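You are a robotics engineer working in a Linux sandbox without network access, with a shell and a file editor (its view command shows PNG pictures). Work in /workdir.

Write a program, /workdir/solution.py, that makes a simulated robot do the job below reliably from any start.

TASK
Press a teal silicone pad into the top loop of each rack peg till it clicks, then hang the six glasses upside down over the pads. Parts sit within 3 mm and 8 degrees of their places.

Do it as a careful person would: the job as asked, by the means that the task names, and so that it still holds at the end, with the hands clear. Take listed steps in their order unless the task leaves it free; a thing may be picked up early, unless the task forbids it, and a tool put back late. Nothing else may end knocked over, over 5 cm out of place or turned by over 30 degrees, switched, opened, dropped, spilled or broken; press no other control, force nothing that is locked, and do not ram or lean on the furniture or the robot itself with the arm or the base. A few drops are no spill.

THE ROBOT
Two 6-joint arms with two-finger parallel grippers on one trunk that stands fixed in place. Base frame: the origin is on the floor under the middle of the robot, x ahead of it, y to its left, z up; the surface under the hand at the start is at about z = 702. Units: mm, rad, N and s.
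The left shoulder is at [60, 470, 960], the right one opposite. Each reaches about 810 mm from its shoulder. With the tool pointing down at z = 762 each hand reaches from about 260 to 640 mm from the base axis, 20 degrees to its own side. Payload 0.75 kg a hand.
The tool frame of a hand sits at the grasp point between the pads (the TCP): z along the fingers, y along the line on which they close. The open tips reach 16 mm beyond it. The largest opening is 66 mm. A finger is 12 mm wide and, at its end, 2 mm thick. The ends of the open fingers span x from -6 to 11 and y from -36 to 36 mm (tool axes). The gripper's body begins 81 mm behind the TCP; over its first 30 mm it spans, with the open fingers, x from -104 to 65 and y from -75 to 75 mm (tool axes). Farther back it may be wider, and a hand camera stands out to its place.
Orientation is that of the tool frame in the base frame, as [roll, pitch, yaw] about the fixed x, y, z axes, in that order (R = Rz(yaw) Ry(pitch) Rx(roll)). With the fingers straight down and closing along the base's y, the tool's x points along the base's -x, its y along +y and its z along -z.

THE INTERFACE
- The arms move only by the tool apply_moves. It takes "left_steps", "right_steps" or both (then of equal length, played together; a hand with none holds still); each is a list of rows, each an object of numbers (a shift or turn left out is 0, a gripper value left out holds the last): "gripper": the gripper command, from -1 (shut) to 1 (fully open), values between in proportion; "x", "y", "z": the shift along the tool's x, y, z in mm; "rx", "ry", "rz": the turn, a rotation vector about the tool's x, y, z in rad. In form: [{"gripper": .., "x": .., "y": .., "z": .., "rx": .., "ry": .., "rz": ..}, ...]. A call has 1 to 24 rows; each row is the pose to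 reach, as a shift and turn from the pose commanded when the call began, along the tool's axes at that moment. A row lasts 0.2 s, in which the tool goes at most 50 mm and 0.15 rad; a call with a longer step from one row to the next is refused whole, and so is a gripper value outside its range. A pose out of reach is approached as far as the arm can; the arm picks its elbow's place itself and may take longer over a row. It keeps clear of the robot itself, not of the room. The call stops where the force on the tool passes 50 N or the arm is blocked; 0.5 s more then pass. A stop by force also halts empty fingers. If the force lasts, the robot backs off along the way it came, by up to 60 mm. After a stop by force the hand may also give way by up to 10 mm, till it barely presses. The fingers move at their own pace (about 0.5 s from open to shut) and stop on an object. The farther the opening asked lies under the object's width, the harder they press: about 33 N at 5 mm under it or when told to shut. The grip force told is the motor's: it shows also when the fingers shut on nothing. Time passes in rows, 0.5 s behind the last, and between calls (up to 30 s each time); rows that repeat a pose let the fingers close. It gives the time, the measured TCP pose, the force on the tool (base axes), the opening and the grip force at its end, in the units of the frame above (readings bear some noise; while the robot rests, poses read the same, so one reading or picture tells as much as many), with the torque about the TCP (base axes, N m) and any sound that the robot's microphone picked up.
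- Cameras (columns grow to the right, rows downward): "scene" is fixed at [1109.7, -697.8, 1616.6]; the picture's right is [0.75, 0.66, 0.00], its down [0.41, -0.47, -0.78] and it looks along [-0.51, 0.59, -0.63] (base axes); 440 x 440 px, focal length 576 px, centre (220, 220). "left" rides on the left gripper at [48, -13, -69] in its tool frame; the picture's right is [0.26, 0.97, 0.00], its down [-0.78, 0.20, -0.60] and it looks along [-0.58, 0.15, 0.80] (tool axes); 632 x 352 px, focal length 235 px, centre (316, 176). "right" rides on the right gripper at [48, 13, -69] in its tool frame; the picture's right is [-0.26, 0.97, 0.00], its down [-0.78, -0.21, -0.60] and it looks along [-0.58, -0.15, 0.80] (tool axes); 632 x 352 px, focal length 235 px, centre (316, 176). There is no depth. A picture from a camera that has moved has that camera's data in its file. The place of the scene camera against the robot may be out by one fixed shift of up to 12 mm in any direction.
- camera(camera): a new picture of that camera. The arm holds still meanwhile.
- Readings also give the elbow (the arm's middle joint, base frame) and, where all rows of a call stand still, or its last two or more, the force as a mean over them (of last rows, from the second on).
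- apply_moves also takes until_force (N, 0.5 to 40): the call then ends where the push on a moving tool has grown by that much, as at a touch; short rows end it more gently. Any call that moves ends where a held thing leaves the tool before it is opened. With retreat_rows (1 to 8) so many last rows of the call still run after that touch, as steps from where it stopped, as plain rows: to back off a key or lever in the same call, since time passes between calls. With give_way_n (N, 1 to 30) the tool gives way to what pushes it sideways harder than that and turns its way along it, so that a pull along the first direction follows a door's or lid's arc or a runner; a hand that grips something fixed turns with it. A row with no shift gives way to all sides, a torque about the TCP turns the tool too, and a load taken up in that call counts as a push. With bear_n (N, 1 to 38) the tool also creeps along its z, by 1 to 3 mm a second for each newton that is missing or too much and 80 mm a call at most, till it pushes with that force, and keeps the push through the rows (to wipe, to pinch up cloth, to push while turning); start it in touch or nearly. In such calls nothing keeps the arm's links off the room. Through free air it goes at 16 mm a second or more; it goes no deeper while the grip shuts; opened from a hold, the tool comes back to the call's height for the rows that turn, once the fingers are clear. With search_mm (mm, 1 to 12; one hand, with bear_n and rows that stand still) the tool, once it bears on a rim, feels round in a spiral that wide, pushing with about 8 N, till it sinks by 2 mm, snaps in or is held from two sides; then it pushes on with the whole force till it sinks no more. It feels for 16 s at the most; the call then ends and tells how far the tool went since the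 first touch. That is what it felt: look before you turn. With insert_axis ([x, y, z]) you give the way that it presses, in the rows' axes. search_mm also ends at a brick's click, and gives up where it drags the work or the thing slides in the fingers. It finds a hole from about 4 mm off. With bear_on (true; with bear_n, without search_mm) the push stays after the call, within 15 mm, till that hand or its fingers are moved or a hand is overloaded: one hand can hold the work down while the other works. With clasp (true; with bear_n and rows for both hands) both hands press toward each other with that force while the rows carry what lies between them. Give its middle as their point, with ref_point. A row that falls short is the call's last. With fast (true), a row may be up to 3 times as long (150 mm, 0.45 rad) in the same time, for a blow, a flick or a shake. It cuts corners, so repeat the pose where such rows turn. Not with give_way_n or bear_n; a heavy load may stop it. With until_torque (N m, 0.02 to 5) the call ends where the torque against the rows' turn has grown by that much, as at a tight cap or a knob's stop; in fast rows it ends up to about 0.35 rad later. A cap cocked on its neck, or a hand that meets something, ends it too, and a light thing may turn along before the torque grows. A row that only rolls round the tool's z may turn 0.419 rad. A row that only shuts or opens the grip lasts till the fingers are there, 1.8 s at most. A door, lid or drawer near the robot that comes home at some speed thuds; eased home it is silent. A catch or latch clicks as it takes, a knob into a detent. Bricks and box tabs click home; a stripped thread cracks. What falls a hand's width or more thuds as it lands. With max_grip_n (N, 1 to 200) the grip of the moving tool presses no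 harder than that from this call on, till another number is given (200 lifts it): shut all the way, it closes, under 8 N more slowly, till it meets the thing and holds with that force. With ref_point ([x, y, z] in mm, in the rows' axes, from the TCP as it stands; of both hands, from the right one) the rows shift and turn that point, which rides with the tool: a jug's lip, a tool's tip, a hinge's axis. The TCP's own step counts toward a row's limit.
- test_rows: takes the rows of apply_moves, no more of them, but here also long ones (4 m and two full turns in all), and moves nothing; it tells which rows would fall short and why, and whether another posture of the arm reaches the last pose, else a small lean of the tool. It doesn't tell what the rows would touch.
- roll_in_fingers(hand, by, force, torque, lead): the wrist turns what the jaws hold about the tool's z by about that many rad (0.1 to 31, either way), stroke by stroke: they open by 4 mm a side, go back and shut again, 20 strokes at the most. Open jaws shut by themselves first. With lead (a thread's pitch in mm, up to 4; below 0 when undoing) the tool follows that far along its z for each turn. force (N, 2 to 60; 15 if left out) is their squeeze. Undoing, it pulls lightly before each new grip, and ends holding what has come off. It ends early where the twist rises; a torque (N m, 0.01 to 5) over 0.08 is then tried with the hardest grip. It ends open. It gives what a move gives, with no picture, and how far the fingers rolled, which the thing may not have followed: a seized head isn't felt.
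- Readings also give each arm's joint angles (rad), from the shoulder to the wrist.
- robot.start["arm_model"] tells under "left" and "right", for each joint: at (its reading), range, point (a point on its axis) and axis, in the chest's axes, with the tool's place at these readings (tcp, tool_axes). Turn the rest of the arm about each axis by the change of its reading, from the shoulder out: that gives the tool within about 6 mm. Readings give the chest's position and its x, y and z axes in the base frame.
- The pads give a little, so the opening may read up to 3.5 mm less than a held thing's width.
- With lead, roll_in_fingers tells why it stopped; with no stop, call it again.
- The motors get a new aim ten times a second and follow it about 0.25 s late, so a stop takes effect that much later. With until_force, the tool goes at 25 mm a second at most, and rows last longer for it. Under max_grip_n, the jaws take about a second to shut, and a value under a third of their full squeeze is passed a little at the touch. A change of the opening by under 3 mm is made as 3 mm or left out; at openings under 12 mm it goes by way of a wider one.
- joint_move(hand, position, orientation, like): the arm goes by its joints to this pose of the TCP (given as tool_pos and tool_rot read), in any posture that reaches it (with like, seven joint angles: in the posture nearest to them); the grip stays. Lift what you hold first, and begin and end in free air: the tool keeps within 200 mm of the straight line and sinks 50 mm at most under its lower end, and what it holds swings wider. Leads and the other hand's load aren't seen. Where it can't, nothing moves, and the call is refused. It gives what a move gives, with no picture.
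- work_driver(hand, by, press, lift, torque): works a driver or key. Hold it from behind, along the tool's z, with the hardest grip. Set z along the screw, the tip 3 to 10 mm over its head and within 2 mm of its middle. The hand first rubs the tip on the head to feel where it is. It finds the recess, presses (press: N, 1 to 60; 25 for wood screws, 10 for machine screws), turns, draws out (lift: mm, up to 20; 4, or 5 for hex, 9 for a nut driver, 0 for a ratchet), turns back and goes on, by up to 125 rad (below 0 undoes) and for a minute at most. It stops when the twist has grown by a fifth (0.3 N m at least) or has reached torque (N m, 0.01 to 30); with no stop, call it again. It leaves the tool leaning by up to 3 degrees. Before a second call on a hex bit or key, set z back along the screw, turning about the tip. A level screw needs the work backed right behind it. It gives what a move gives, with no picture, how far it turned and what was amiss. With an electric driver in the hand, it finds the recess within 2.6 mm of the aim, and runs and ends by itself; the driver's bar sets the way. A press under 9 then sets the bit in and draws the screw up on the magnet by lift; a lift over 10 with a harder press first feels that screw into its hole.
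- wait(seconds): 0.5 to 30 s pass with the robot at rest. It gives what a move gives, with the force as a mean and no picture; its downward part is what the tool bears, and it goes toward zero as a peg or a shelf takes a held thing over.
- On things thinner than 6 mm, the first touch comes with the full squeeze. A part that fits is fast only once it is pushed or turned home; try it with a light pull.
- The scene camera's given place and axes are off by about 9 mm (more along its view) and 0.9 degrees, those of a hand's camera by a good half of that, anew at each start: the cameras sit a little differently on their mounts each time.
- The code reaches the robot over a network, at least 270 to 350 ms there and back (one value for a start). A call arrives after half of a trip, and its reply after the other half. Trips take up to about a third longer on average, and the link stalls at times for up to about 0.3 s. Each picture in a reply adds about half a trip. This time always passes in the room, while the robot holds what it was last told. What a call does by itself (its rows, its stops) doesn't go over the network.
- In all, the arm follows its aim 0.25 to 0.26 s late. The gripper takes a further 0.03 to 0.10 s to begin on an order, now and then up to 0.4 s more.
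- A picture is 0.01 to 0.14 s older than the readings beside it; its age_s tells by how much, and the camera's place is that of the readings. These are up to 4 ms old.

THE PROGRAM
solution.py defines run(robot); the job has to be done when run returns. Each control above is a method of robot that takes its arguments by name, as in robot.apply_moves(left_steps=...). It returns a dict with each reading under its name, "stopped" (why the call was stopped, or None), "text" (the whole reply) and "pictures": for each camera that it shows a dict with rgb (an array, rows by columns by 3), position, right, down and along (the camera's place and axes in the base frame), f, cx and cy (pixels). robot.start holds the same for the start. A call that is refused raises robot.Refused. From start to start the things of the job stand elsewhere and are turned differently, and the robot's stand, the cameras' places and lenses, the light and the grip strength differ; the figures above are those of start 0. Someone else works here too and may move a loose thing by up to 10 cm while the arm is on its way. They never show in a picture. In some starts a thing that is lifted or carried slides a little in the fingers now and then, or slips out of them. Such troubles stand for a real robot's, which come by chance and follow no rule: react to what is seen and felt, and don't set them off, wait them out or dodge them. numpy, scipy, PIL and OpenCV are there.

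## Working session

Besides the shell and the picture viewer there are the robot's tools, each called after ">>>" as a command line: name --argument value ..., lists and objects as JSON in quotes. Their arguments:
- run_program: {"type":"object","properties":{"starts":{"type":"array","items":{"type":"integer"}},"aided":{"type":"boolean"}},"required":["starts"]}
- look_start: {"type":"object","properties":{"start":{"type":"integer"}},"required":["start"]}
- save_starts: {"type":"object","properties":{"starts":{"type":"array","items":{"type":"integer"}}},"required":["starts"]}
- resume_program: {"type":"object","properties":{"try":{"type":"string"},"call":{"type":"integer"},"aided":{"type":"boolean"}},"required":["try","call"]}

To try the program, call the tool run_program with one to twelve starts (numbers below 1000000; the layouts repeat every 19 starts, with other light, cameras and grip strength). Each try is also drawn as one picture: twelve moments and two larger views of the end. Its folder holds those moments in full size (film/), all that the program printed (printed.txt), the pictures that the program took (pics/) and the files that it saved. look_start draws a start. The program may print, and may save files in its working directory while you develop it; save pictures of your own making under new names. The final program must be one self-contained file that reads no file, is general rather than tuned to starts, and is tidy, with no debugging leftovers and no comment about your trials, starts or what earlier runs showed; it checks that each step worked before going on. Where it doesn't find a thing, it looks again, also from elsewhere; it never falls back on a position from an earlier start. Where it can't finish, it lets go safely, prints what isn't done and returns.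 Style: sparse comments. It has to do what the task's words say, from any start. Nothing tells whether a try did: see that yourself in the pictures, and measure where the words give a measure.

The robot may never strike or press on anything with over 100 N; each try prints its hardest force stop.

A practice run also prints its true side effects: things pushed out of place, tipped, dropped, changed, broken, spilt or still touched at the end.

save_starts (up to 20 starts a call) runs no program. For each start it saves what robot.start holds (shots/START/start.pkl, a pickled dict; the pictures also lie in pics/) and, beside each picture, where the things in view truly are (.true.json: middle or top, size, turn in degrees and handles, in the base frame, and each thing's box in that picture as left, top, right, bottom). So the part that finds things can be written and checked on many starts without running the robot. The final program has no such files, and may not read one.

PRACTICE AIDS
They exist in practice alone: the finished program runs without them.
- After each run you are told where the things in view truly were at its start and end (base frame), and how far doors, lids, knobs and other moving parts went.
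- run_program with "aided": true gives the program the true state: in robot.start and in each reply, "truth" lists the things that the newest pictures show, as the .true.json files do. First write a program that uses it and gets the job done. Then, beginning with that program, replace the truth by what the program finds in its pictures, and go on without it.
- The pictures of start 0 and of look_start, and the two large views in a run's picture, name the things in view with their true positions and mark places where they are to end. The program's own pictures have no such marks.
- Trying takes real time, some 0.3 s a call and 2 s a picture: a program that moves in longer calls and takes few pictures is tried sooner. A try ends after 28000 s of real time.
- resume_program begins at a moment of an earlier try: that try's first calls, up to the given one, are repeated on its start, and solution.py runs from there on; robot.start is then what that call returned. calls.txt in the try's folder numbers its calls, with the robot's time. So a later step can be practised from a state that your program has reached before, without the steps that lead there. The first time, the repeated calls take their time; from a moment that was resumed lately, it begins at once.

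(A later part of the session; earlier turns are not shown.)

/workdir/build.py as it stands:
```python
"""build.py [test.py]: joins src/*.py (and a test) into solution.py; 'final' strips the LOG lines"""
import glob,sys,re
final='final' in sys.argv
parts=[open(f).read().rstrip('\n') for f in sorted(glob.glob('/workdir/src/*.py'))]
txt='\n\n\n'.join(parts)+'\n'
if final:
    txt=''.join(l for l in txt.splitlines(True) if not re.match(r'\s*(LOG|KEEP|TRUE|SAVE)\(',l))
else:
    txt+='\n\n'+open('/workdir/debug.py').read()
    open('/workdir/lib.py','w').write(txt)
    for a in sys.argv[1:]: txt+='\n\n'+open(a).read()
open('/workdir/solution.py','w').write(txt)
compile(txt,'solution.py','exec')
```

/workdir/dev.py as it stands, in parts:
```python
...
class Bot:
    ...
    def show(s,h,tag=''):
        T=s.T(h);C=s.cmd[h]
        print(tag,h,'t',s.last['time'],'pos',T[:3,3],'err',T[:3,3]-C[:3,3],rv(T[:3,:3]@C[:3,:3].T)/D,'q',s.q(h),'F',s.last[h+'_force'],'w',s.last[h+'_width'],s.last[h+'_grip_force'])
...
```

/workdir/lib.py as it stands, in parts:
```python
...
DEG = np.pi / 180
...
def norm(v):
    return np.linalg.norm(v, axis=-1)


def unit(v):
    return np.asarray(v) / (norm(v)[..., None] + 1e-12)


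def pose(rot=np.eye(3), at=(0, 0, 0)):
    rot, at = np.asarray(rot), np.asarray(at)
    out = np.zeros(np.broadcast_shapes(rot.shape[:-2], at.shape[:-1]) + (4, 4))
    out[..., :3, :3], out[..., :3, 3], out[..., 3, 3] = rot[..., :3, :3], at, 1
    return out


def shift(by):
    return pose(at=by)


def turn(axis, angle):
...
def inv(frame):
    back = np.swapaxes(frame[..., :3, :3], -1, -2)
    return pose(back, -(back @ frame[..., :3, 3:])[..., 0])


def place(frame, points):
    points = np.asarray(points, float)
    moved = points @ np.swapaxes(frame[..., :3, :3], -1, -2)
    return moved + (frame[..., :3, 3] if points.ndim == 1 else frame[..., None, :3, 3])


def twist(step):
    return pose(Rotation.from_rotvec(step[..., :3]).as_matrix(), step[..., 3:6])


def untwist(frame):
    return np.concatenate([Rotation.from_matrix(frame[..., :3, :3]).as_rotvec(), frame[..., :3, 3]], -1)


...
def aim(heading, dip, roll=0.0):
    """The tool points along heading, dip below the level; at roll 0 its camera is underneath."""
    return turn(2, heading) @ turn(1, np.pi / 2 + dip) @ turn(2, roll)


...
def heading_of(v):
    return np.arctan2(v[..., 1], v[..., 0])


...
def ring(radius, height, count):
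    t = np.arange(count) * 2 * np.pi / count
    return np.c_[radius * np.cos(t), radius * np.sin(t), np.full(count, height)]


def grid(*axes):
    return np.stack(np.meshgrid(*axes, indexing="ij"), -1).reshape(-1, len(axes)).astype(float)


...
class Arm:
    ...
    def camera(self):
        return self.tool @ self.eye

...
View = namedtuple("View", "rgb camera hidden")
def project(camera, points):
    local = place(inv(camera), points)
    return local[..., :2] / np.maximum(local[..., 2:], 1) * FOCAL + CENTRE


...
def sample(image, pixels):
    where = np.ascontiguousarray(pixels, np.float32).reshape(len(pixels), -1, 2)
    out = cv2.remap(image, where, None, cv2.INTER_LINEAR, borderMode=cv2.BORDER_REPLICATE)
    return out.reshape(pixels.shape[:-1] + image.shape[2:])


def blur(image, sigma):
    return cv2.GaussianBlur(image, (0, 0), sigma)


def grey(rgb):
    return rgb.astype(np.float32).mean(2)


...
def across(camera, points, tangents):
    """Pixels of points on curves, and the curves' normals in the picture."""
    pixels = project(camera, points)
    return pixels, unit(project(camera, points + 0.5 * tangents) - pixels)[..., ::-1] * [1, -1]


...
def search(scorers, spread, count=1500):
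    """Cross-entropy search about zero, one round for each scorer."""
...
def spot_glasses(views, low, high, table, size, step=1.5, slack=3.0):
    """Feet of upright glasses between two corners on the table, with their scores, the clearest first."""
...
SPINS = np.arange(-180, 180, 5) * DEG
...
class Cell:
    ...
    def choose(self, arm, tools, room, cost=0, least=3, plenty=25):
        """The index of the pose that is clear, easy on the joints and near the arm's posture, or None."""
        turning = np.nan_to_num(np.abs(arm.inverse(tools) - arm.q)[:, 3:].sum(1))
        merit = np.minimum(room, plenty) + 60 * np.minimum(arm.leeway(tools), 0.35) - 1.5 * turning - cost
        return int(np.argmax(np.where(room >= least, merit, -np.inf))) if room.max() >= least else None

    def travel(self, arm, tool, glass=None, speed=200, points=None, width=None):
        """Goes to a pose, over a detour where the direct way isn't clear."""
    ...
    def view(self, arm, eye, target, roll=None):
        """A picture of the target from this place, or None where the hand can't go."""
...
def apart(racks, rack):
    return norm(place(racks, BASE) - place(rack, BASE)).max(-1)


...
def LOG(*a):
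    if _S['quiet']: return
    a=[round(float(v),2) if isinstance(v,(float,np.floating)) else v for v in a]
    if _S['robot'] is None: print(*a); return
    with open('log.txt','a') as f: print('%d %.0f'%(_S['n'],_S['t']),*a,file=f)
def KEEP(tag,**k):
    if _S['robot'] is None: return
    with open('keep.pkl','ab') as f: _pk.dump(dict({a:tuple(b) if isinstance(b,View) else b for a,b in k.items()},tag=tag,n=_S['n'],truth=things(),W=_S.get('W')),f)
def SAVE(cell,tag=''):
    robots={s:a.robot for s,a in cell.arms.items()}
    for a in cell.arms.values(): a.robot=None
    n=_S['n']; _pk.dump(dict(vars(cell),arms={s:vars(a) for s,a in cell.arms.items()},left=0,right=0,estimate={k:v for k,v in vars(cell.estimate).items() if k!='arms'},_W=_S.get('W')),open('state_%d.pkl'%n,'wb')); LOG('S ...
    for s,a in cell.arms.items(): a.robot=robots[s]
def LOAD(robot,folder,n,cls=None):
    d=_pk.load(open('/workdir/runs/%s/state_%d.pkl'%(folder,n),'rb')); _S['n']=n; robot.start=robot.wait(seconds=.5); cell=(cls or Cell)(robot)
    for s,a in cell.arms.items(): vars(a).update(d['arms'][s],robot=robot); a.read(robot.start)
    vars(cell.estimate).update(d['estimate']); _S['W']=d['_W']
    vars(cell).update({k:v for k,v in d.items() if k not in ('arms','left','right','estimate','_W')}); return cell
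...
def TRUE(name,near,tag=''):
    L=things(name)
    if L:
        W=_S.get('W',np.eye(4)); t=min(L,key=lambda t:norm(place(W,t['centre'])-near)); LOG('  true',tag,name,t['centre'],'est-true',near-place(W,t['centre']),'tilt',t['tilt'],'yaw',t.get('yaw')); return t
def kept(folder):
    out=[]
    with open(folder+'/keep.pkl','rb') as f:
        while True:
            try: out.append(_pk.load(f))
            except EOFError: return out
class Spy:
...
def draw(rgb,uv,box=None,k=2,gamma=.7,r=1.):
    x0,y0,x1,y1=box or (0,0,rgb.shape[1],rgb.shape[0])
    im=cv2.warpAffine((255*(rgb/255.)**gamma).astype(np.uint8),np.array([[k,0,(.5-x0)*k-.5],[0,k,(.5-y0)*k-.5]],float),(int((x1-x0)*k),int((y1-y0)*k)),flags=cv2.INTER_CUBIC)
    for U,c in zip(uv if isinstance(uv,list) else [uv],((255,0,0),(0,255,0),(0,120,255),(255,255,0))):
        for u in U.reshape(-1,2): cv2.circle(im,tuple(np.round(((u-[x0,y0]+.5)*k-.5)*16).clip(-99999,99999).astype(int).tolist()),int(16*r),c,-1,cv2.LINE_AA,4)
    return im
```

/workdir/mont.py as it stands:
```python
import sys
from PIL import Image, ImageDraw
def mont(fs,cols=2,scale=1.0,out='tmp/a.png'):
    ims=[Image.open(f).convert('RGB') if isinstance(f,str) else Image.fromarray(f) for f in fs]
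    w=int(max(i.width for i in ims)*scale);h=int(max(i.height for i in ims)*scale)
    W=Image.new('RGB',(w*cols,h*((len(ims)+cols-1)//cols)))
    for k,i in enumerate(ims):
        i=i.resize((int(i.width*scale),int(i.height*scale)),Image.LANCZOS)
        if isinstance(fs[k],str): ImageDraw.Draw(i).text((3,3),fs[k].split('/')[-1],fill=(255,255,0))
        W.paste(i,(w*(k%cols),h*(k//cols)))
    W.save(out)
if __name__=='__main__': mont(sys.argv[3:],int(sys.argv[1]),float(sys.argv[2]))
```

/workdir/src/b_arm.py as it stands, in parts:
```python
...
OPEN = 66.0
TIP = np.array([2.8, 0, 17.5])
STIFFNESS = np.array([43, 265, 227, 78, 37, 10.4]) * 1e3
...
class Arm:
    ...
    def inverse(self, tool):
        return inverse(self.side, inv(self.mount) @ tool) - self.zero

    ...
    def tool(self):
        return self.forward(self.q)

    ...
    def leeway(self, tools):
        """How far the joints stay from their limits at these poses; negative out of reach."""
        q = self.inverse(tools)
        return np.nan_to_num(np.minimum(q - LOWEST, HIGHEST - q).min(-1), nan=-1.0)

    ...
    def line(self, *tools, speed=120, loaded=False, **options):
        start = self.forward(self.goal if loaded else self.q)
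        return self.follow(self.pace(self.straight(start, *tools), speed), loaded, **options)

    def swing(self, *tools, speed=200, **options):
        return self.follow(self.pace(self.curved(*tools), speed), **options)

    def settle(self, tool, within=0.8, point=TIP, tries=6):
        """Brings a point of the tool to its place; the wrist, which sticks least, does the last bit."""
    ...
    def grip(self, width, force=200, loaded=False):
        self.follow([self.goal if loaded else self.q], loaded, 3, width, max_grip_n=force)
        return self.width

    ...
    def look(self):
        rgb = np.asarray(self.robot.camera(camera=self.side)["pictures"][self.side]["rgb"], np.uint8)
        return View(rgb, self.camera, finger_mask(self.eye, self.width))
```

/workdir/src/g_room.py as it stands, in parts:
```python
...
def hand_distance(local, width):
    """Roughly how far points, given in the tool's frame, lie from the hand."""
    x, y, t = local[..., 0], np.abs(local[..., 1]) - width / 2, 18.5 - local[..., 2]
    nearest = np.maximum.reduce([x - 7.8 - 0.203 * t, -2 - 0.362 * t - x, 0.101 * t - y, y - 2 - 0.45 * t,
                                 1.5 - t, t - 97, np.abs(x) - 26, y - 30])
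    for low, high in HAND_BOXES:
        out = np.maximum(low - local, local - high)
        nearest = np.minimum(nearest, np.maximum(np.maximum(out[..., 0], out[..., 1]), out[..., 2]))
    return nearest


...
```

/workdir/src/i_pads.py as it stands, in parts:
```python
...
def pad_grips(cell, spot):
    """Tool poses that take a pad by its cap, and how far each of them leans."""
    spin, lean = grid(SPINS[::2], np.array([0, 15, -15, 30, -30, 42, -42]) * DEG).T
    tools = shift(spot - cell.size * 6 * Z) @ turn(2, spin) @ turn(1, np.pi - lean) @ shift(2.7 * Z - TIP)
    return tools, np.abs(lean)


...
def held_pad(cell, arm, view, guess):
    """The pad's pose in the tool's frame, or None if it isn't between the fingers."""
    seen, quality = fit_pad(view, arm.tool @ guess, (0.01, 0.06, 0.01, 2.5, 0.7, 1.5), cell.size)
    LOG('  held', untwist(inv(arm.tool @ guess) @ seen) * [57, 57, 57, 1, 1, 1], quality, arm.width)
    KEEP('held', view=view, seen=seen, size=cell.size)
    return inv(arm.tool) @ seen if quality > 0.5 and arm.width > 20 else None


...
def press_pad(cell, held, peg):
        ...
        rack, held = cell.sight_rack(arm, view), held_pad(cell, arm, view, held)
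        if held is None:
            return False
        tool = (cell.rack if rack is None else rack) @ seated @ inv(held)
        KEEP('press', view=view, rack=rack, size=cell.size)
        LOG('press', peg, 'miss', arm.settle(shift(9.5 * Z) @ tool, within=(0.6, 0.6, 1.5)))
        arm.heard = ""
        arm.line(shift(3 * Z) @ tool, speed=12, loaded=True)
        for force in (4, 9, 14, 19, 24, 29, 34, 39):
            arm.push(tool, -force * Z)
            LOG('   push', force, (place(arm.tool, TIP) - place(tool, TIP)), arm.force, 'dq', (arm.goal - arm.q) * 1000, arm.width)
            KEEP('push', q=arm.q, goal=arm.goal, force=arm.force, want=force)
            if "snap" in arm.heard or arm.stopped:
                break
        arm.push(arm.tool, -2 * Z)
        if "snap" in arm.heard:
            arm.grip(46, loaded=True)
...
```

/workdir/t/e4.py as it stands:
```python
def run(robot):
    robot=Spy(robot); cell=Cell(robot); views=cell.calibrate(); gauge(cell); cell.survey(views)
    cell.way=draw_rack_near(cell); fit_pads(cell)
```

```bash
cd /workdir && sed -i 's/18\.5/16/g' src/c_image.py src/g_room.py && sed -i 's/1.5 - t, t - 97/-t, t - 95/; s/\[17\]/[16]/' src/g_room.py && sed -i 's/\[2.8, 0, 17.5\]/[2.8, 0, 16]/' src/b_arm.py && sed -i 's/shift(2.7 \* Z - TIP)/shift(3 * Z - TIP)/' src/i_pads.py && sed -i "/LOG('  glasses'/d" src/h_cell.py && python build.py t/e4.py
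```

```text
(no output)
```

>>> run_program --starts '[0]' --aided true

```text
start 0: the program ran to its end; ended at 601 s after 293 calls; force stops 0; side effects: drip tray was pushed out of place; picture: runs/036_start0/film.png
truly, at the start (base frame, mm): embossed glass middle [382.0, 405.0, 754.0], turned -75.0 degrees; embossed glass middle [507.0, 433.0, 754.0], turned -70.0 degrees; embossed glass middle [414.0, 233.0, 754.0], turned -18.0 degrees; embossed glass middle [552.0, 224.0, 754.0], turned 31.0 degrees; embossed glass middle [694.0, 382.0, 754.0], turned 76.0 degrees; embossed glass middle [756.0, 221.0, 754.0], turned -162.0 degrees; silicone pad middle [433.0, -37.0, 709.0], turned 77.0 degrees; silicone pad middle [472.0, -287.0, 709.0], turned -97.0 degrees; silicone pad middle [320.0, -17.0, 709.0], turned -104.0 degrees; silicone pad middle [406.0, -137.0, 709.0], turned 27.0 degrees; silicone pad middle [473.0, -222.0, 709.0], turned 86.0 degrees; silicone pad middle [531.0, -302.0, 709.0], turned -85.0 degrees; glass rack middle [574.0, 17.0, 816.0], turned -85.0 degrees; drip tray middle [574.0, 17.0, 709.0], turned -85.0 degrees; folded paper middle [580.0, -283.0, 707.0], its own corners [[577.0, -220.0, 714.0], [576.0, -346.0, 702.0], [583.0, -346.0, 702.0], [583.0, -220.0, 714.0]], 100% lying open
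truly, at the end (base frame, mm): embossed glass middle [382.0, 405.0, 754.0], turned -75.0 degrees; embossed glass middle [507.0, 433.0, 754.0], turned -70.0 degrees; embossed glass middle [414.0, 233.0, 754.0], turned -18.0 degrees; embossed glass middle [552.0, 224.0, 754.0], turned 31.0 degrees; embossed glass middle [694.0, 382.0, 754.0], turned 76.0 degrees; embossed glass middle [756.0, 221.0, 754.0], turned -162.0 degrees; silicone pad middle [283.0, -289.0, 871.0], turned -145.0 degrees; silicone pad middle [396.0, -349.0, 871.0], turned -25.0 degrees; silicone pad middle [485.0, -183.0, 871.0], turned -157.0 degrees; silicone pad middle [372.0, -123.0, 871.0], turned 28.0 degrees; silicone pad middle [327.0, -207.0, 871.0], turned 84.0 degrees; silicone pad middle [440.0, -267.0, 871.0], turned -88.0 degrees; glass rack middle [388.0, -229.0, 816.0], turned -118.0 degrees; drip tray middle [386.0, -229.0, 709.0], turned -118.0 degrees; folded paper middle [580.0, -283.0, 707.0], its own corners [[577.0, -220.0, 714.0], [576.0, -346.0, 702.0], [583.0, -346.0, 702.0], [583.0, -220.0, 714.0]], 100% lying open; crisp box middle [517.0, -528.0, 724.0], turned -106.0 degrees
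truly, parts that move: tea box flap turns from 0 (shut) to 160 (open) degrees: 147.8 at the start, 147.8 to 147.8 on the way, 147.8 at the end
```

```bash
cd /workdir && ./L | head -90
```

```text
/workdir/runs/036_start0
7 9 eye left [2.61 7.92 -8.68 2.3 2.08 -3.42] 0.97
15 23 eye right [1.53 -8.89 6.89 -5.84 -1.44 11.83] 0.91
18 29 find [147, 146, 43, 76]
57 119 rack [573.86 19.83 700.98] 5.57 99.89 zero [-0.17 -0.78 0.12 -0.2 0.33 3.81] [-0.01 0.21 0.02 0.82 -0.56 -1.2 ]
57 119 gauge [0.06 -2.92 -0.02] 0.57 size 100.0
75 166 survey 22 pads [[432.0, -35.0], [320.0, -15.0], [406.0, -135.0], [473.0, -221.0], [531.0, -299.0], [473.0, -286.0]] glasses [[412.0, 235.0], [550.0, 226.0], [690.0, 384.0], [504.0, 434.0], [753.0, 223.0], [380.0, 406.0]]
75 166 in the way [0, 2, 3, 5] []
77 171 pad [473.33 -285.23 717.24] [0.21 0.3 0.28] 0.98 lean 0.0
83 181 held [-0.02 -7.12 0. -0.89 0.06 -0.83] 0.97 30.8
88 194 in the way [0, 2, 3] []
88 194 detour 0.03
90 198 pad [406.07 -133.74 716.85] [0.26 1.7 -0.12] 0.94 lean 0.0
96 209 held [-0.05 -5.7 -0.01 -0.72 0.1 -1.01] 0.97 30.6
96 209 detour 0.06
101 223 in the way [0, 2] []
103 226 pad [473.63 -219.47 716.57] [0.65 1.21 -0.39] 0.92 lean 0.0
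108 234 held [-0.01 -7.11 0. -0.4 -0.05 -0.97] 0.97 30.8
108 234 detour 0.05
113 248 in the way [0] []
117 257 pad [432.42 -34.72 716.77] [0.07 0.08 -0.19] 1.0 lean 15.0
126 272 held [-0.05 0.06 -0.01 0.34 -0.06 -1.21] 0.94 30.8
132 290 in the way [] []
132 290 slide: off 389.07 [573.86 19.83] 5.57
132 290 hold -20.0 20.0 -90.0 24.88 15
132 290 detour 0.03
139 306 lag [0. 0. 1.75 -5.23 3.43 0.18] tilt [-0.3 0.29] 6.5 [7.5 8. -1.4]
139 306 true glass rack [492.0, -53.0, 816.0] est-true [-2.17 1.79 -0.32] tilt 0 yaw -110.0
139 306 true tray [493.0, -51.0, 709.0] est-true [-3.15 -0.22 0.18] tilt 0 yaw -110.0
141 310 lag [0. 0. 1.68 -6. 3.49 0.51] tilt [-0.18 0.2 ] 6.5 [6.3 7.2 -0.6]
141 310 true glass rack [439.0, -140.0, 816.0] est-true [-2.64 2.02 0.01] tilt 0 yaw -115.0
141 310 true tray [440.0, -138.0, 709.0] est-true [-3.62 0.01 0.51] tilt 0 yaw -115.0
143 314 lag [0. 0. 1.95 -5.45 3.22 0.58] tilt [-0.14 0.23] 6.5 [4.8 5.6 0.4]
143 314 true glass rack [384.0, -227.0, 816.0] est-true [-3.24 2.16 0.08] tilt 0 yaw -118.0
143 314 true tray [385.0, -226.0, 709.0] est-true [-4.23 1.15 0.58] tilt 0 yaw -118.0
147 321 slide: off 10.99 [382.88 -224.43] -27.83
147 321 detour 0.19
149 327 pad [320.41 -14.4 717.97] [0.47 0.8 1. ] 1.0 lean 0.0
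157 340 held [-0.04 -7.03 0. -0.71 -0.08 -1.12] 0.97 30.8
157 340 detour 0.13
160 348 held [-0.09 -0.38 -0.01 -0.28 -0.13 0.57] 0.94 30.8
166 357 press 0 miss 2.09
168 361 push 4 [1.08 -0.7 0.55] [1.4 1.3 5.3] dq [1.72 9.83 3.34 -0.6 4.52 2.03] 32.5
169 363 push 9 [1.16 -0.83 0.53] [-4.8 -3.7 11. ] dq [1.14 18.15 12.26 -0.48 2.26 1.2 ] 32.5
170 365 push 14 [1.28 -0.83 0.43] [5.2 4.4 17.6] dq [1.01 28.43 17.21 -2.23 5.15 1.31] 32.5
171 367 push 19 [1.3 -0.82 0.33] [7.1 3.6 22.4] dq [0.73 38.65 22.27 -3.81 7.49 1.1 ] 32.5
172 369 push 24 [1.3 -0.82 0.33] [4.6 3.1 26.7] dq [0.56 48.3 28.7 -5.64 8.06 0.12] 32.5
173 371 push 29 [1.31 -0.82 0.23] [0.1 0.5 28.5] dq [0.39 57.91 34.84 -7.47 9.06 -0.84] 32.5
174 373 push 34 [1. -0.92 -0.17] [2.6 2.3 32.2] dq [0.09 68.41 38.35 -9.39 11.98 2.22] 32.5
175 375 ! None snap
175 375 push 39 [1.2 -0.83 -1.27] [3.2 2.8 36.6] dq [-0.06 75.77 44.97 -11.25 14.24 0.38] 32.5
179 384 seated [-0.64 -2. 0.01 -0.38 0.34 0.65] 1.0
179 384 true silicone [483.0, -182.0, 871.0] est-true [-1.43 1.52 1.04] tilt 0 yaw -157.0
179 384 detour 0.14
181 389 pad [530.61 -297.74 716.61] [-0.6 1.57 -0.35] 1.0 lean 0.0
186 398 held [-0.1 -6.9 -0.02 -1.14 0.13 -1.26] 0.94 30.8
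186 398 detour 0.1
189 404 held [-0.03 -1.85 -0.01 -0.61 0. -0.22] 0.94 30.8
192 410 press 1 miss 0.42
194 414 push 4 [0.87 -0.27 3.04] [-1.5 -1. 7.9] dq [2.22 11.53 7.87 -3.3 -4.11 -3.57] 32.5
195 416 push 9 [0.86 -0.27 2.94] [-1.9 0.1 12.9] dq [2.14 19.4 13.84 -5.32 -3.47 -1.53] 32.5
196 418 push 14 [0.84 -0.28 2.94] [2.8 0.2 17.8] dq [1.84 27.32 20.15 -6.75 -3.36 2.45] 32.5
197 420 push 19 [0.84 -0.38 2.94] [2.8 0.2 21.3] dq [1.96 35.54 25.95 -8.74 -2.78 1.66] 32.5
198 422 push 24 [0.84 -0.38 2.84] [-0.5 -0.4 25.7] dq [1.86 43.49 31.8 -10.75 -1.95 1.7 ] 32.5
199 424 push 29 [0.83 -0.38 2.53] [3.3 1.4 29.2] dq [1.77 50.85 37.83 -12.74 -1.22 2.72] 32.5
200 426 ! None snap
200 426 push 34 [0.91 -0.49 1.13] [2.6 1.5 30.8] dq [2.01 55.62 43.86 -14.9 0.68 1.3 ] 32.5
204 434 seated [-0.06 -1.69 0.07 -0.79 -0.21 3.13] 1.0
204 434 true silicone [438.0, -267.0, 871.0] est-true [-2.13 1.92 1.06] tilt 0 yaw -88.0
204 434 detour 0.13
206 439 pad [253.42 -479.77 718.18] [-1.58 0.23 1.21] 1.0 lean 15.0
210 446 held [-0.09 1.06 -0. 0.31 -0.07 -0.93] 0.94 30.8
210 446 detour 0.06
213 452 held [-0.06 0.33 -0. -0.01 0.04 -0.11] 0.97 30.6
215 456 press 2 miss 0.29
217 460 push 4 [-0.6 0.51 0.1 ] [-1.7 -0.1 3.5] dq [-0.97 12.37 -5.25 -2.09 4.61 4.97] 32.5
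218 462 ! None snap
218 462 push 9 [-0.28 0.79 -1.01] [1.2 1.7 8.4] dq [-2.02 17.12 -1.5 -1.56 1.69 3.74] 32.5
222 468 seated [-0.56 -0.59 0.02 -0.6 2.81 1.84] 1.0
222 468 true silicone [394.0, -349.0, 871.0] est-true [-2.48 2.19 0.92] tilt 0 yaw -25.0
222 468 detour 0.28
224 474 pad [251.89 -408.42 718.28] [-3.11 -0.42 1.31] 1.0 lean 15.0
230 484 held [-0.07 0.34 0. 0.74 -0.08 -0.86] 0.97 30.8
230 484 detour 0.6
234 496 held [-0.05 -0.02 0. -0.07 -0.06 0.07] 1.0 30.8
239 504 press 3 miss 0.82
241 508 ! None snap
241 508 push 4 [-0.71 -0.46 0.21] [7.3 5.9 12.1] dq [-2.3 9.22 1.12 2.87 -5.54 -2.13] 32.5
245 514 seated [1.41 -0.51 -0.02 0.8 0.88 2.69] 1.0
245 514 true silicone [368.0, -125.0, 871.0] est-true [-0.52 2.25 1.61] tilt 0 yaw 28.0
```

```bash
cd /workdir && sed -i 's/(0.01, 0.06, 0.01, 2.5, 0.7, 1.5)/(0.002, 0.002, 0.002, 2.5, 0.7, 1.5)/; s/for force in (4, 9, 14, 19, 24, 29, 34, 39)/for force in (5, 12, 19, 26, 33, 39)/' src/i_pads.py && cat > src/k_glasses.py <<'E'
# ---- Handling glasses. They are wider than the fingertips open, so the left hand takes them by the wall, and the
# right hand by the foot, slantwise and deep between its fingers, where these stand farther apart.

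FOOT_HOLD = shift([-19.4, 0, -32]) @ turn(1, -25 * DEG) @ shift(-11 * Z)


def rim_grips(cell, spot, leans):
    """Tool poses that pinch an upright glass's wall, and how far each of them leans along it."""
    spin, lean, flip = grid(SPINS[::2], np.multiply(leans, DEG), [np.pi / 2, -np.pi / 2]).T
    wall = shift(spot) @ turn(2, spin) @ shift(cell.size * np.array([39.6, 0, 94])) @ turn(1, np.pi + 0.07)
    inset = np.c_[np.full(len(lean), -1.5), 0 * lean, 6 * np.abs(np.sin(lean)) - 4]
    return wall @ turn(2, flip) @ turn(1, lean) @ shift(inset), np.abs(lean)


def plan_handover(cell, held):
    """Where the left hand offers the glass, lying level under its fingers, and how the right hand comes at it."""
    pinch = heading_of(inv(held)[:3, 3])
    x, y, up, heading, rise = grid([300, 350, 400], [-60, 0, 60], [390, 430], [70, 90, 110], [0, 15, 30]).T
    offers = pose(aim(heading * DEG, -rise * DEG, np.pi - pinch), np.c_[x, y, cell.table + up])
    takes = offers[:, None] @ turn(2, SPINS[::3]) @ inv(FOOT_HOLD)
    ease = np.minimum(cell.right.leeway(takes), cell.right.leeway(takes @ FOOT_HOLD @ shift(-80 * Z) @ inv(FOOT_HOLD)))
    for back in (0, 60):
        ease = np.minimum(ease, cell.left.leeway(offers @ shift(back * Z) @ inv(held))[:, None])
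    twisted = np.nan_to_num(np.abs(cell.right.inverse(takes)[..., [3, 5]]).sum(-1))
    i, j = np.unravel_index(np.argmax(np.minimum(ease, 0.4) - 0.03 * twisted + 0.001 * rise[:, None]), ease.shape)
    LOG('handover', x[i], y[i], up[i], heading[i], rise[i], ease[i, j], cell.left.inverse(offers[i] @ inv(held)), cell.right.inverse(takes[i, j]))
    return offers[i], SPINS[::3][j]
E
cat > t/e5.py <<'E'
def run(robot):
    robot=Spy(robot); c=LOAD(robot,'036_start0',293); L,R=c.left,c.right
    for idx,leans in ((5,[0]),(3,[0])):
        spot=c.glasses.pop(idx); T,lean=rim_grips(c,spot,leans)
        room=np.minimum(c.room(L,T,30),c.room(L,shift(130*Z)@T,30)); g=T[c.choose(L,T,room)]
        c.travel(L,shift(80*Z)@g,width=OPEN); v=L.look(); KEEP('over',view=v,guess=shift(spot))
        F=spot_glasses([v],spot-60,spot+60,c.table,c.size,.75,0); LOG(F[0][0]-spot,F[0][1:]); g=shift(F[0][0]-spot)@g; spot=F[0][0]; TRUE('embossed',spot+52*Z)
        L.line(shift(30*Z)@g,width=30); L.line(g,speed=50); L.settle(g,1.5); held=inv(L.tool)@shift(spot); LOG('w',L.grip(0))
        KEEP('pinch',view=L.look(),guess=L.tool@held)
        L.line(shift(130*Z)@g,speed=80); KEEP('pinch',view=L.look(),guess=L.tool@held); TRUE('embossed',place(L.tool@held,52*Z))
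        offer,spin=plan_handover(c,held); c.travel(L,offer@inv(held),held,speed=150)
        KEEP('pinch',view=L.look(),guess=L.tool@held); TRUE('embossed',place(L.tool@held,52*Z))
        c.at_work=None; c.travel(R,offer@turn(2,spin)@shift(-120*Z)@inv(FOOT_HOLD),width=OPEN)
        for back in (120,75):
            R.line(offer@turn(2,spin)@shift(-back*Z)@inv(FOOT_HOLD)); KEEP('offer',view=R.look(),guess=L.tool@held)
        c.held=held; c.spin=spin; SAVE(c)
        if idx==3: break
        R.line(offer@turn(2,spin)@shift(-130*Z)@inv(FOOT_HOLD))
        c.travel(L,shift(130*Z)@g,held); L.line(shift(10*Z)@g); L.line(g,speed=15); L.grip(30); L.line(shift(80*Z)@g); c.glasses.append(spot)
E
python build.py t/e5.py; grep SAVED runs/036_start0/log.txt | tail -1
```

```text
293 600 SAVED 293 
```

>>> resume_program --try "036_start0" --call 293 --aided true

```text
start 0: the program ran to its end; ended at 698 s after 45 calls; force stops 0; side effects: drip tray was pushed out of place; glass is still touched; picture: runs/037_start0/film.png
truly, at the start (base frame, mm): embossed glass middle [382.0, 405.0, 754.0], turned -75.0 degrees; embossed glass middle [507.0, 433.0, 754.0], turned -70.0 degrees; embossed glass middle [414.0, 233.0, 754.0], turned -18.0 degrees; embossed glass middle [552.0, 224.0, 754.0], turned 31.0 degrees; embossed glass middle [694.0, 382.0, 754.0], turned 76.0 degrees; embossed glass middle [756.0, 221.0, 754.0], turned -162.0 degrees; silicone pad middle [433.0, -37.0, 709.0], turned 77.0 degrees; silicone pad middle [472.0, -287.0, 709.0], turned -97.0 degrees; silicone pad middle [320.0, -17.0, 709.0], turned -104.0 degrees; silicone pad middle [406.0, -137.0, 709.0], turned 27.0 degrees; silicone pad middle [473.0, -222.0,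 709.0], turned 86.0 degrees; silicone pad middle [531.0, -302.0, 709.0], turned -85.0 degrees; glass rack middle [574.0, 17.0, 816.0], turned -85.0 degrees; drip tray middle [574.0, 17.0, 709.0], turned -85.0 degrees; folded paper middle [580.0, -283.0, 707.0], its own corners [[577.0, -220.0, 714.0], [576.0, -346.0, 702.0], [583.0, -346.0, 702.0], [583.0, -220.0, 714.0]], 100% lying open
truly, at the end (base frame, mm): embossed glass middle [381.0, 404.0, 754.0], turned -78.0 degrees; embossed glass middle [282.0, 101.0, 1156.0], turned 141.0 degrees; embossed glass middle [414.0, 233.0, 754.0], turned -18.0 degrees; embossed glass middle [552.0, 224.0, 754.0], turned 31.0 degrees; embossed glass middle [694.0, 382.0, 754.0], turned 76.0 degrees; embossed glass middle [756.0, 221.0, 754.0], turned -162.0 degrees; silicone pad middle [283.0, -289.0, 871.0], turned -145.0 degrees; silicone pad middle [396.0, -349.0, 871.0], turned -25.0 degrees; silicone pad middle [485.0, -183.0, 871.0], turned -157.0 degrees; silicone pad middle [372.0, -123.0, 871.0], turned 28.0 degrees; silicone pad middle [327.0, -207.0, 871.0], turned 84.0 degrees; silicone pad middle [440.0, -267.0, 871.0], turned -88.0 degrees; glass rack middle [388.0, -229.0, 816.0], turned -118.0 degrees
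truly, parts that move: tea box flap turns from 0 (shut) to 160 (open) degrees: 147.8 at the start, 147.8 to 147.8 on the way, 147.8 at the end; left table drawer slides from 0 (shut) to 440 (open) mm: 33.8 at the start, 33.8 to 33.8 on the way, 33.8 at the end
```

```bash
cd /workdir && ./L; python - <<'E'
from lib import *
import glob
from mont import mont
K=kept(sorted(glob.glob('runs/*'))[-1]); ims=[]
for k in [K[i] for i in (0,3,4,5)]:
    v=View(*k['view']); ims.append(draw(v.rgb,[project(v.camera,place(k['guess'],ring(r,h,24))) for r,h in ((40.3,103),(34.5,5))],None,1,.8,1))
mont(ims,2)
E
```

```text
/workdir/runs/037_start0
297 608 [0. 0.75 0.16] (np.float32(0.50809383), np.float32(0.85450375))
297 608 true embossed [382.0, 405.0, 754.0] est-true [1.51 0.86 -0.84] tilt 0 yaw -75.0
300 615 w 2.6
303 619 true embossed [376.0, 407.0, 879.0] est-true [3.93 0.04 -1.31] tilt 2 yaw -78.0
303 619 handover 300.0 60.0 430.0 110.0 30.0 0.44 [0.9 -0.33 1.69 0.35 0.86 -2.03] [0.9 0.74 1.08 1.94 1.59 -0.68]
306 628 true embossed [284.0, 102.0, 1155.0] est-true [0.13 0.16 -2.25] tilt 57 yaw 133.0
323 667 [0.75 0. 0.16] (np.float32(0.49735147), np.float32(0.95024896))
323 667 true embossed [507.0, 433.0, 754.0] est-true [2.05 -0.64 -0.84] tilt 0 yaw -70.0
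326 674 w 3.6
329 678 true embossed [501.0, 434.0, 877.0] est-true [4.87 -1.42 -1.46] tilt 2 yaw -73.0
329 678 handover 300.0 60.0 430.0 110.0 30.0 0.43 [0.89 -0.33 1.69 0.36 0.86 -2.04] [0.9 0.74 1.08 1.95 1.6 -0.67]
332 687 true embossed [282.0, 101.0, 1156.0] est-true [0.55 1.14 -1.89] tilt 58 yaw 141.0
```

View /workdir/tmp/a.png

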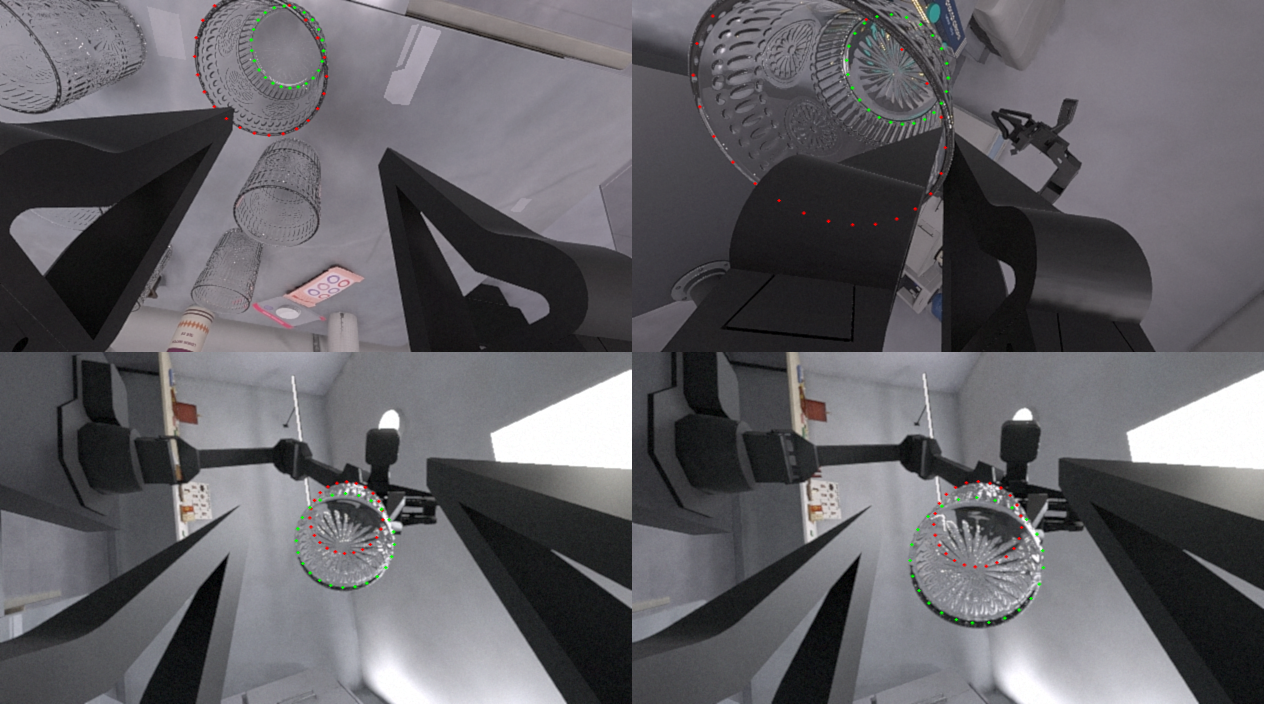

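```bash
cd /workdir && cat >> src/f_glass.py <<'E'


def edge_field(view, sigma):
    """Rows that give, times (cos 2a, sin 2a), how clearly an edge with its normal at angle a passes a pixel."""
    soft = blur(np.log(grey(view.rgb) + 12), 0.7)
    x, y = (cv2.Scharr(soft, cv2.CV_32F, i, 1 - i) / 32 for i in (1, 0))
    field = np.dstack([x * x - y * y, 2 * x * y]) * (~view.hidden / (blur(x * x + y * y, 1.2) + 0.02 ** 2))[..., None]
    field = blur(np.float32(field), sigma)
    field[[0, -1]] = field[:, [0, -1]] = 0
    return field


def foot_lines():
    """Rows of point, tangent and weight: the star under the foot, the foot's two edges and the rim."""
    rows = [np.c_[ring(r, STAR_DEPTH, 2 * r), ring(1, 0, 2 * r), [0.5] * (2 * r)] for r in (5, 9, 13, 17, 21, 24)]
    for radius, height, weight in FOOT_RINGS:
        rows.append(np.c_[ring(radius, height, 72), np.cross(Z, ring(1, 0, 72)), [weight] * 72])
    return np.vstack(rows)


STAR_DEPTH, FOOT_RINGS = 1.0, ((29.5, 0, 1), (34.7, 7, 1), (41, 104, 0.5))


def fit_foot(view, guess, spread, size):
    """Fits a glass that is seen from its foot's side. Returns its pose and how well its lines show."""
    lines, spread = foot_lines(), np.asarray(spread, float)

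    def scorer(sigma):
        field = edge_field(view, sigma)

        def score(steps):
            pixels, normals = across(inv(guess @ twist(steps)) @ view.camera, size * lines[:, :3], lines[:, 3:6])
            seen, (x, y) = sample(field, pixels), np.moveaxis(normals, -1, 0)
            fit = (seen[..., 0] * (x * x - y * y) + seen[..., 1] * 2 * x * y) @ lines[:, 6]
            return fit - 0.5 * norm(steps / spread) ** 2
        return score

    scorers = [scorer(sigma) for sigma in (3, 2.5, 2, 1.5, 1.2, 1, 1, 1)]
    step = search(scorers, spread, 400)
    shown = sample(np.pad(np.float32(~view.hidden), 1), project(inv(guess @ twist(step)) @ view.camera, size * lines[None, :, :3]) + 1)
    return guess @ twist(step), scorers[-1](step[None])[0] / (shown[0] @ lines[:, 6] + 20)
E
python build.py; cat > t/foot.py <<'E'
import sys,glob,time; sys.path.insert(0,'/workdir')
from lib import *
from mont import mont
def rect(v,T,h=0,k=5,R=42,rings=(29.5,)):
    g=grid(np.arange(-R*k,R*k)/k,np.arange(-R*k,R*k)/k,[h])[:,[1,0,2]]
    im=sample(v.rgb,project(v.camera,place(T,g)).reshape(2*R*k,2*R*k,2)).copy(); im=(255*(im/255.)**.75).astype(np.uint8)
    e=place(inv(T),v.camera[:3,3])
    for (r,z,_),col in zip(FOOT_RINGS+((0,STAR_DEPTH,0),),((255,0,0),(0,255,0),(0,120,255),(255,255,0),(255,0,255))):
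        P=ring(r,z,24); P=e+(P-e)*(h-e[2])/(z-e[2])
        for p in P: cv2.circle(im,tuple(int(x) for x in (p[:2]+R)*k),1,col,-1)
    return im
if __name__=='__main__':
  ims=[]
  for k in kept(sorted(glob.glob('/workdir/runs/'+sys.argv[1]+'*'))[-1]):
    if k['tag'] in sys.argv[2:]:
        v=View(*k['view']); t=time.time(); T,q=fit_foot(v,k['guess'],(.04,.04,.001,4,4,3),1); print(k['tag'],untwist(inv(k['guess'])@T)*[57,57,57,1,1,1],round(q,2),round(time.time()-t,1)); ims.append(rect(v,T))
  mont(ims[-6:],3)
E
python t/foot.py 037 offer
```

```text
offer [-2.33  1.19 -0.01 -3.27 -2.11 -0.9 ] 0.43 0.2
offer [-1.59  1.65  0.   -4.33 -0.97 -1.04] 0.45 0.2
offer [-1.88  1.2   0.01 -2.86 -0.15 -1.38] 0.42 0.2
offer [-1.9   1.42 -0.02 -3.22 -0.21 -1.58] 0.46 0.2
```

View /workdir/tmp/a.png

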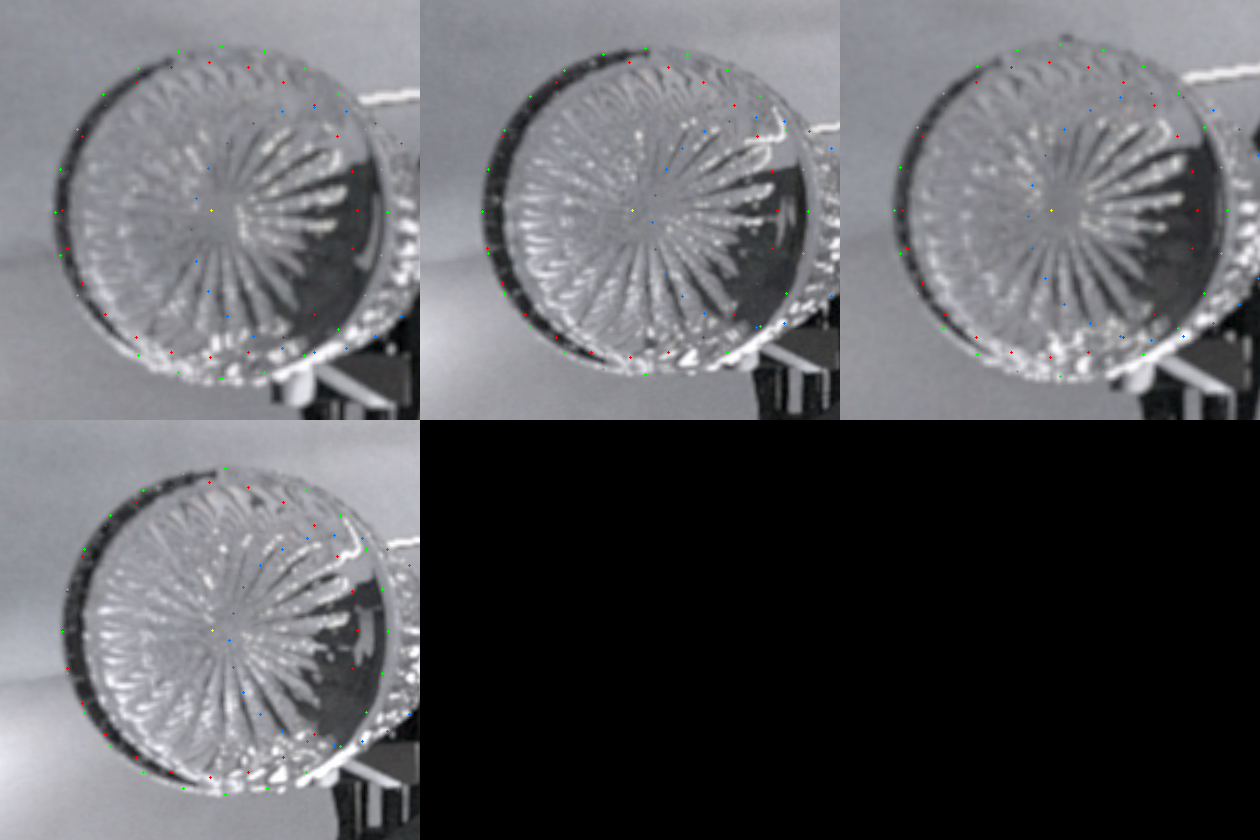

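```bash
cd /workdir && grep SAVED runs/037_start0/log.txt | tail -1; tail -1 runs/037_start0/calls.txt; cat > t/e6.py <<'E'
def run(robot):
    robot=Spy(robot); c=LOAD(robot,'037_start0',338); L,R=c.left,c.right; G=L.tool@c.held
    for sp in (0,45,90,135,180,-45,-90):
        for tilt,d in ((5,125),(25,125),(45,120)):
            T=G@turn(2,c.spin+sp*DEG)@turn(1,(30-tilt)*DEG)@shift(-place(R.eye,d*unit(np.array([0,-.1,1]))))
            if R.leeway(T)<.1: LOG('no',sp,tilt); continue
            R.swing(T); KEEP('multi',view=R.look(),guess=G)
        R.line(G@shift(-50*Z)@inv(G)@R.tool)
E
python build.py t/e6.py
```

```text
338 698 SAVED 338 
338 698.1 s camera
```

>>> resume_program --try "037_start0" --call 338

```text
start 0: the program ran to its end; ended at 786 s after 52 calls; force stops 0; side effects: drip tray was pushed out of place; glass is still touched; picture: runs/038_start0/film.png
truly, at the start (base frame, mm): embossed glass middle [382.0, 405.0, 754.0], turned -75.0 degrees; embossed glass middle [507.0, 433.0, 754.0], turned -70.0 degrees; embossed glass middle [414.0, 233.0, 754.0], turned -18.0 degrees; embossed glass middle [552.0, 224.0, 754.0], turned 31.0 degrees; embossed glass middle [694.0, 382.0, 754.0], turned 76.0 degrees; embossed glass middle [756.0, 221.0, 754.0], turned -162.0 degrees; silicone pad middle [433.0, -37.0, 709.0], turned 77.0 degrees; silicone pad middle [472.0, -287.0, 709.0], turned -97.0 degrees; silicone pad middle [320.0, -17.0, 709.0], turned -104.0 degrees; silicone pad middle [406.0, -137.0, 709.0], turned 27.0 degrees; silicone pad middle [473.0, -222.0, 709.0], turned 86.0 degrees; silicone pad middle [531.0, -302.0, 709.0], turned -85.0 degrees; glass rack middle [574.0, 17.0, 816.0], turned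 -85.0 degrees; drip tray middle [574.0, 17.0, 709.0], turned -85.0 degrees; folded paper middle [580.0, -283.0, 707.0], its own corners [[577.0, -220.0, 714.0], [576.0, -346.0, 702.0], [583.0, -346.0, 702.0], [583.0, -220.0, 714.0]], 100% lying open
truly, at the end (base frame, mm): embossed glass middle [381.0, 404.0, 754.0], turned -78.0 degrees; embossed glass middle [283.0, 102.0, 1156.0], turned 134.0 degrees; embossed glass middle [414.0, 233.0, 754.0], turned -18.0 degrees; embossed glass middle [552.0, 224.0, 754.0], turned 31.0 degrees; embossed glass middle [694.0, 382.0, 754.0], turned 76.0 degrees; embossed glass middle [756.0, 221.0, 754.0], turned -162.0 degrees; silicone pad middle [283.0, -289.0, 871.0], turned -145.0 degrees; silicone pad middle [396.0, -349.0, 871.0], turned -25.0 degrees; silicone pad middle [485.0, -183.0, 871.0], turned -157.0 degrees; silicone pad middle [372.0, -123.0, 871.0], turned 28.0 degrees; silicone pad middle [327.0, -207.0, 871.0], turned 84.0 degrees; silicone pad middle [440.0, -267.0, 871.0], turned -88.0 degrees; glass rack middle [388.0, -229.0, 816.0], turned -118.0 degrees; drip tray middle [386.0, -229.0, 709.0], turned -118.0 degrees
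```

```bash
cd /workdir && ./L; cat > t/prof.py <<'E'
import sys,glob; sys.path.insert(0,'/workdir')
from lib import *
from mont import mont
K=kept(sorted(glob.glob('/workdir/runs/038*'))[-1]); V=[View(*k['view']) for k in K]; G=K[0]['guess']
F=[edge_field(v,.7) for v in V]; F2=[edge_field(v,1.5) for v in V]
def sc(f,cam,P,Tn):
    px,n=across(cam,P,Tn); s=sample(f,px); x,y=n[...,0],n[...,1]; return s[...,0]*(x*x-y*y)+s[...,1]*2*x*y
U=ring(1,0,120); rs=np.arange(2,40,.25); hs=np.arange(-8,24,.25)
def maps(Gs):
    g=grid(hs,rs); P=g[:,1,None,None]*U+g[:,0,None,None]*Z
    return [np.mean([sc(f,inv(G)@v.camera,P,Tn).mean(1) for f,v,G in zip(F,V,Gs)],0).reshape(len(hs),-1) for Tn in (np.cross(Z,U),U)]
# common pose from star alone
P=np.vstack([U*r for r in (6,9,12,15,18,21)]); Tn=np.tile(U,(6,1)); G=G@twist(np.array([-1.9*DEG,1.4*DEG,0,0,0,0]))
st=search([lambda d: sum(sc(f,inv(G@twist(d))@v.camera,P+6*Z,Tn).mean(1) for f,v in zip(F2,V))]*7,np.array([1e-4]*3+[4,4,5]),200); print(st); G=G@twist(st)
Gs=[G]*len(V)
for it in range(2):
    A,B=maps(Gs); pk=np.argwhere((A==ndimage.maximum_filter(A,9))&(A>.2)); print([(float(rs[j]),float(hs[i]),round(float(A[i,j]),2)) for i,j in pk]); print([(float(rs[j]),float(hs[B[:,j].argmax()]),round(float(B[:,j].max()),2)) for j in range(0,len(rs),8)])
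    if it: break
    Q=np.vstack([P+6*Z]+[U*rs[j]+hs[i]*Z for i,j in pk]*2); Tq=np.vstack([Tn]+[np.cross(Z,U)]*len(pk)*2)
    D=[search([lambda d: sc(f,inv(G@twist(d))@v.camera,Q,Tq).sum(1)-2*norm(d[:,3:])**2]*5,np.array([1e-4]*3+[1,1,.7]),200) for f,v in zip(F,V)]; print(np.std(D,0)); Gs=[G@twist(d) for d in D]
mont([cv2.resize(cv2.applyColorMap(np.uint8(np.clip(M*350+60,0,255)),cv2.COLORMAP_JET)[...,::-1],None,fx=4,fy=4) for M in (A,B)],2)
E
python t/prof.py
```

```text
/workdir/runs/038_start0
[-0.    0.   -0.   -4.81 -0.79 -0.59]
[(29.5, 0.25, 0.37), (34.75, 5.25, 0.69), (34.0, 9.5, 0.55), (37.0, 11.25, 0.51)]
[(2.0, 4.25, 0.02), (4.0, -2.75, 0.07), (6.0, -4.5, 0.16), (8.0, 3.0, 0.35), (10.0, 2.25, 0.49), (12.0, 5.0, 0.51), (14.0, 3.0, 0.49), (16.0, 6.75, 0.45), (18.0, 8.0, 0.38), (20.0, 10.25, 0.33), (22.0, 8.0, 0.27), (24.0, 14.0, 0.18), (26.0, 23.75, 0.11), (28.0, 10.0, 0.07), (30.0, 15.75, 0.06), (32.0, 23.75, 0.06), (34.0, 23.75, 0.05), (36.0, 23.75, -0.06), (38.0, -8.0, -0.02)]
[0.   0.   0.   0.31 0.4  0.46]
[(29.5, 0.25, 0.41), (34.75, 5.25, 0.74), (34.0, 9.5, 0.56), (37.0, 11.25, 0.52)]
[(2.0, -2.75, -0.0), (4.0, -5.75, 0.07), (6.0, -3.75, 0.17), (8.0, 2.75, 0.35), (10.0, 2.75, 0.49), (12.0, 4.5, 0.5), (14.0, 3.25, 0.49), (16.0, 7.5, 0.44), (18.0, 7.25, 0.39), (20.0, 10.25, 0.33), (22.0, 8.25, 0.26), (24.0, 13.5, 0.18), (26.0, 16.25, 0.11), (28.0, 9.75, 0.07), (30.0, 16.5, 0.07), (32.0, 23.75, 0.07), (34.0, 23.75, 0.05), (36.0, -6.75, -0.06), (38.0, -8.0, -0.02)]grep: /workdir/runs/038_start0/log.txt: No such file or directory
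```

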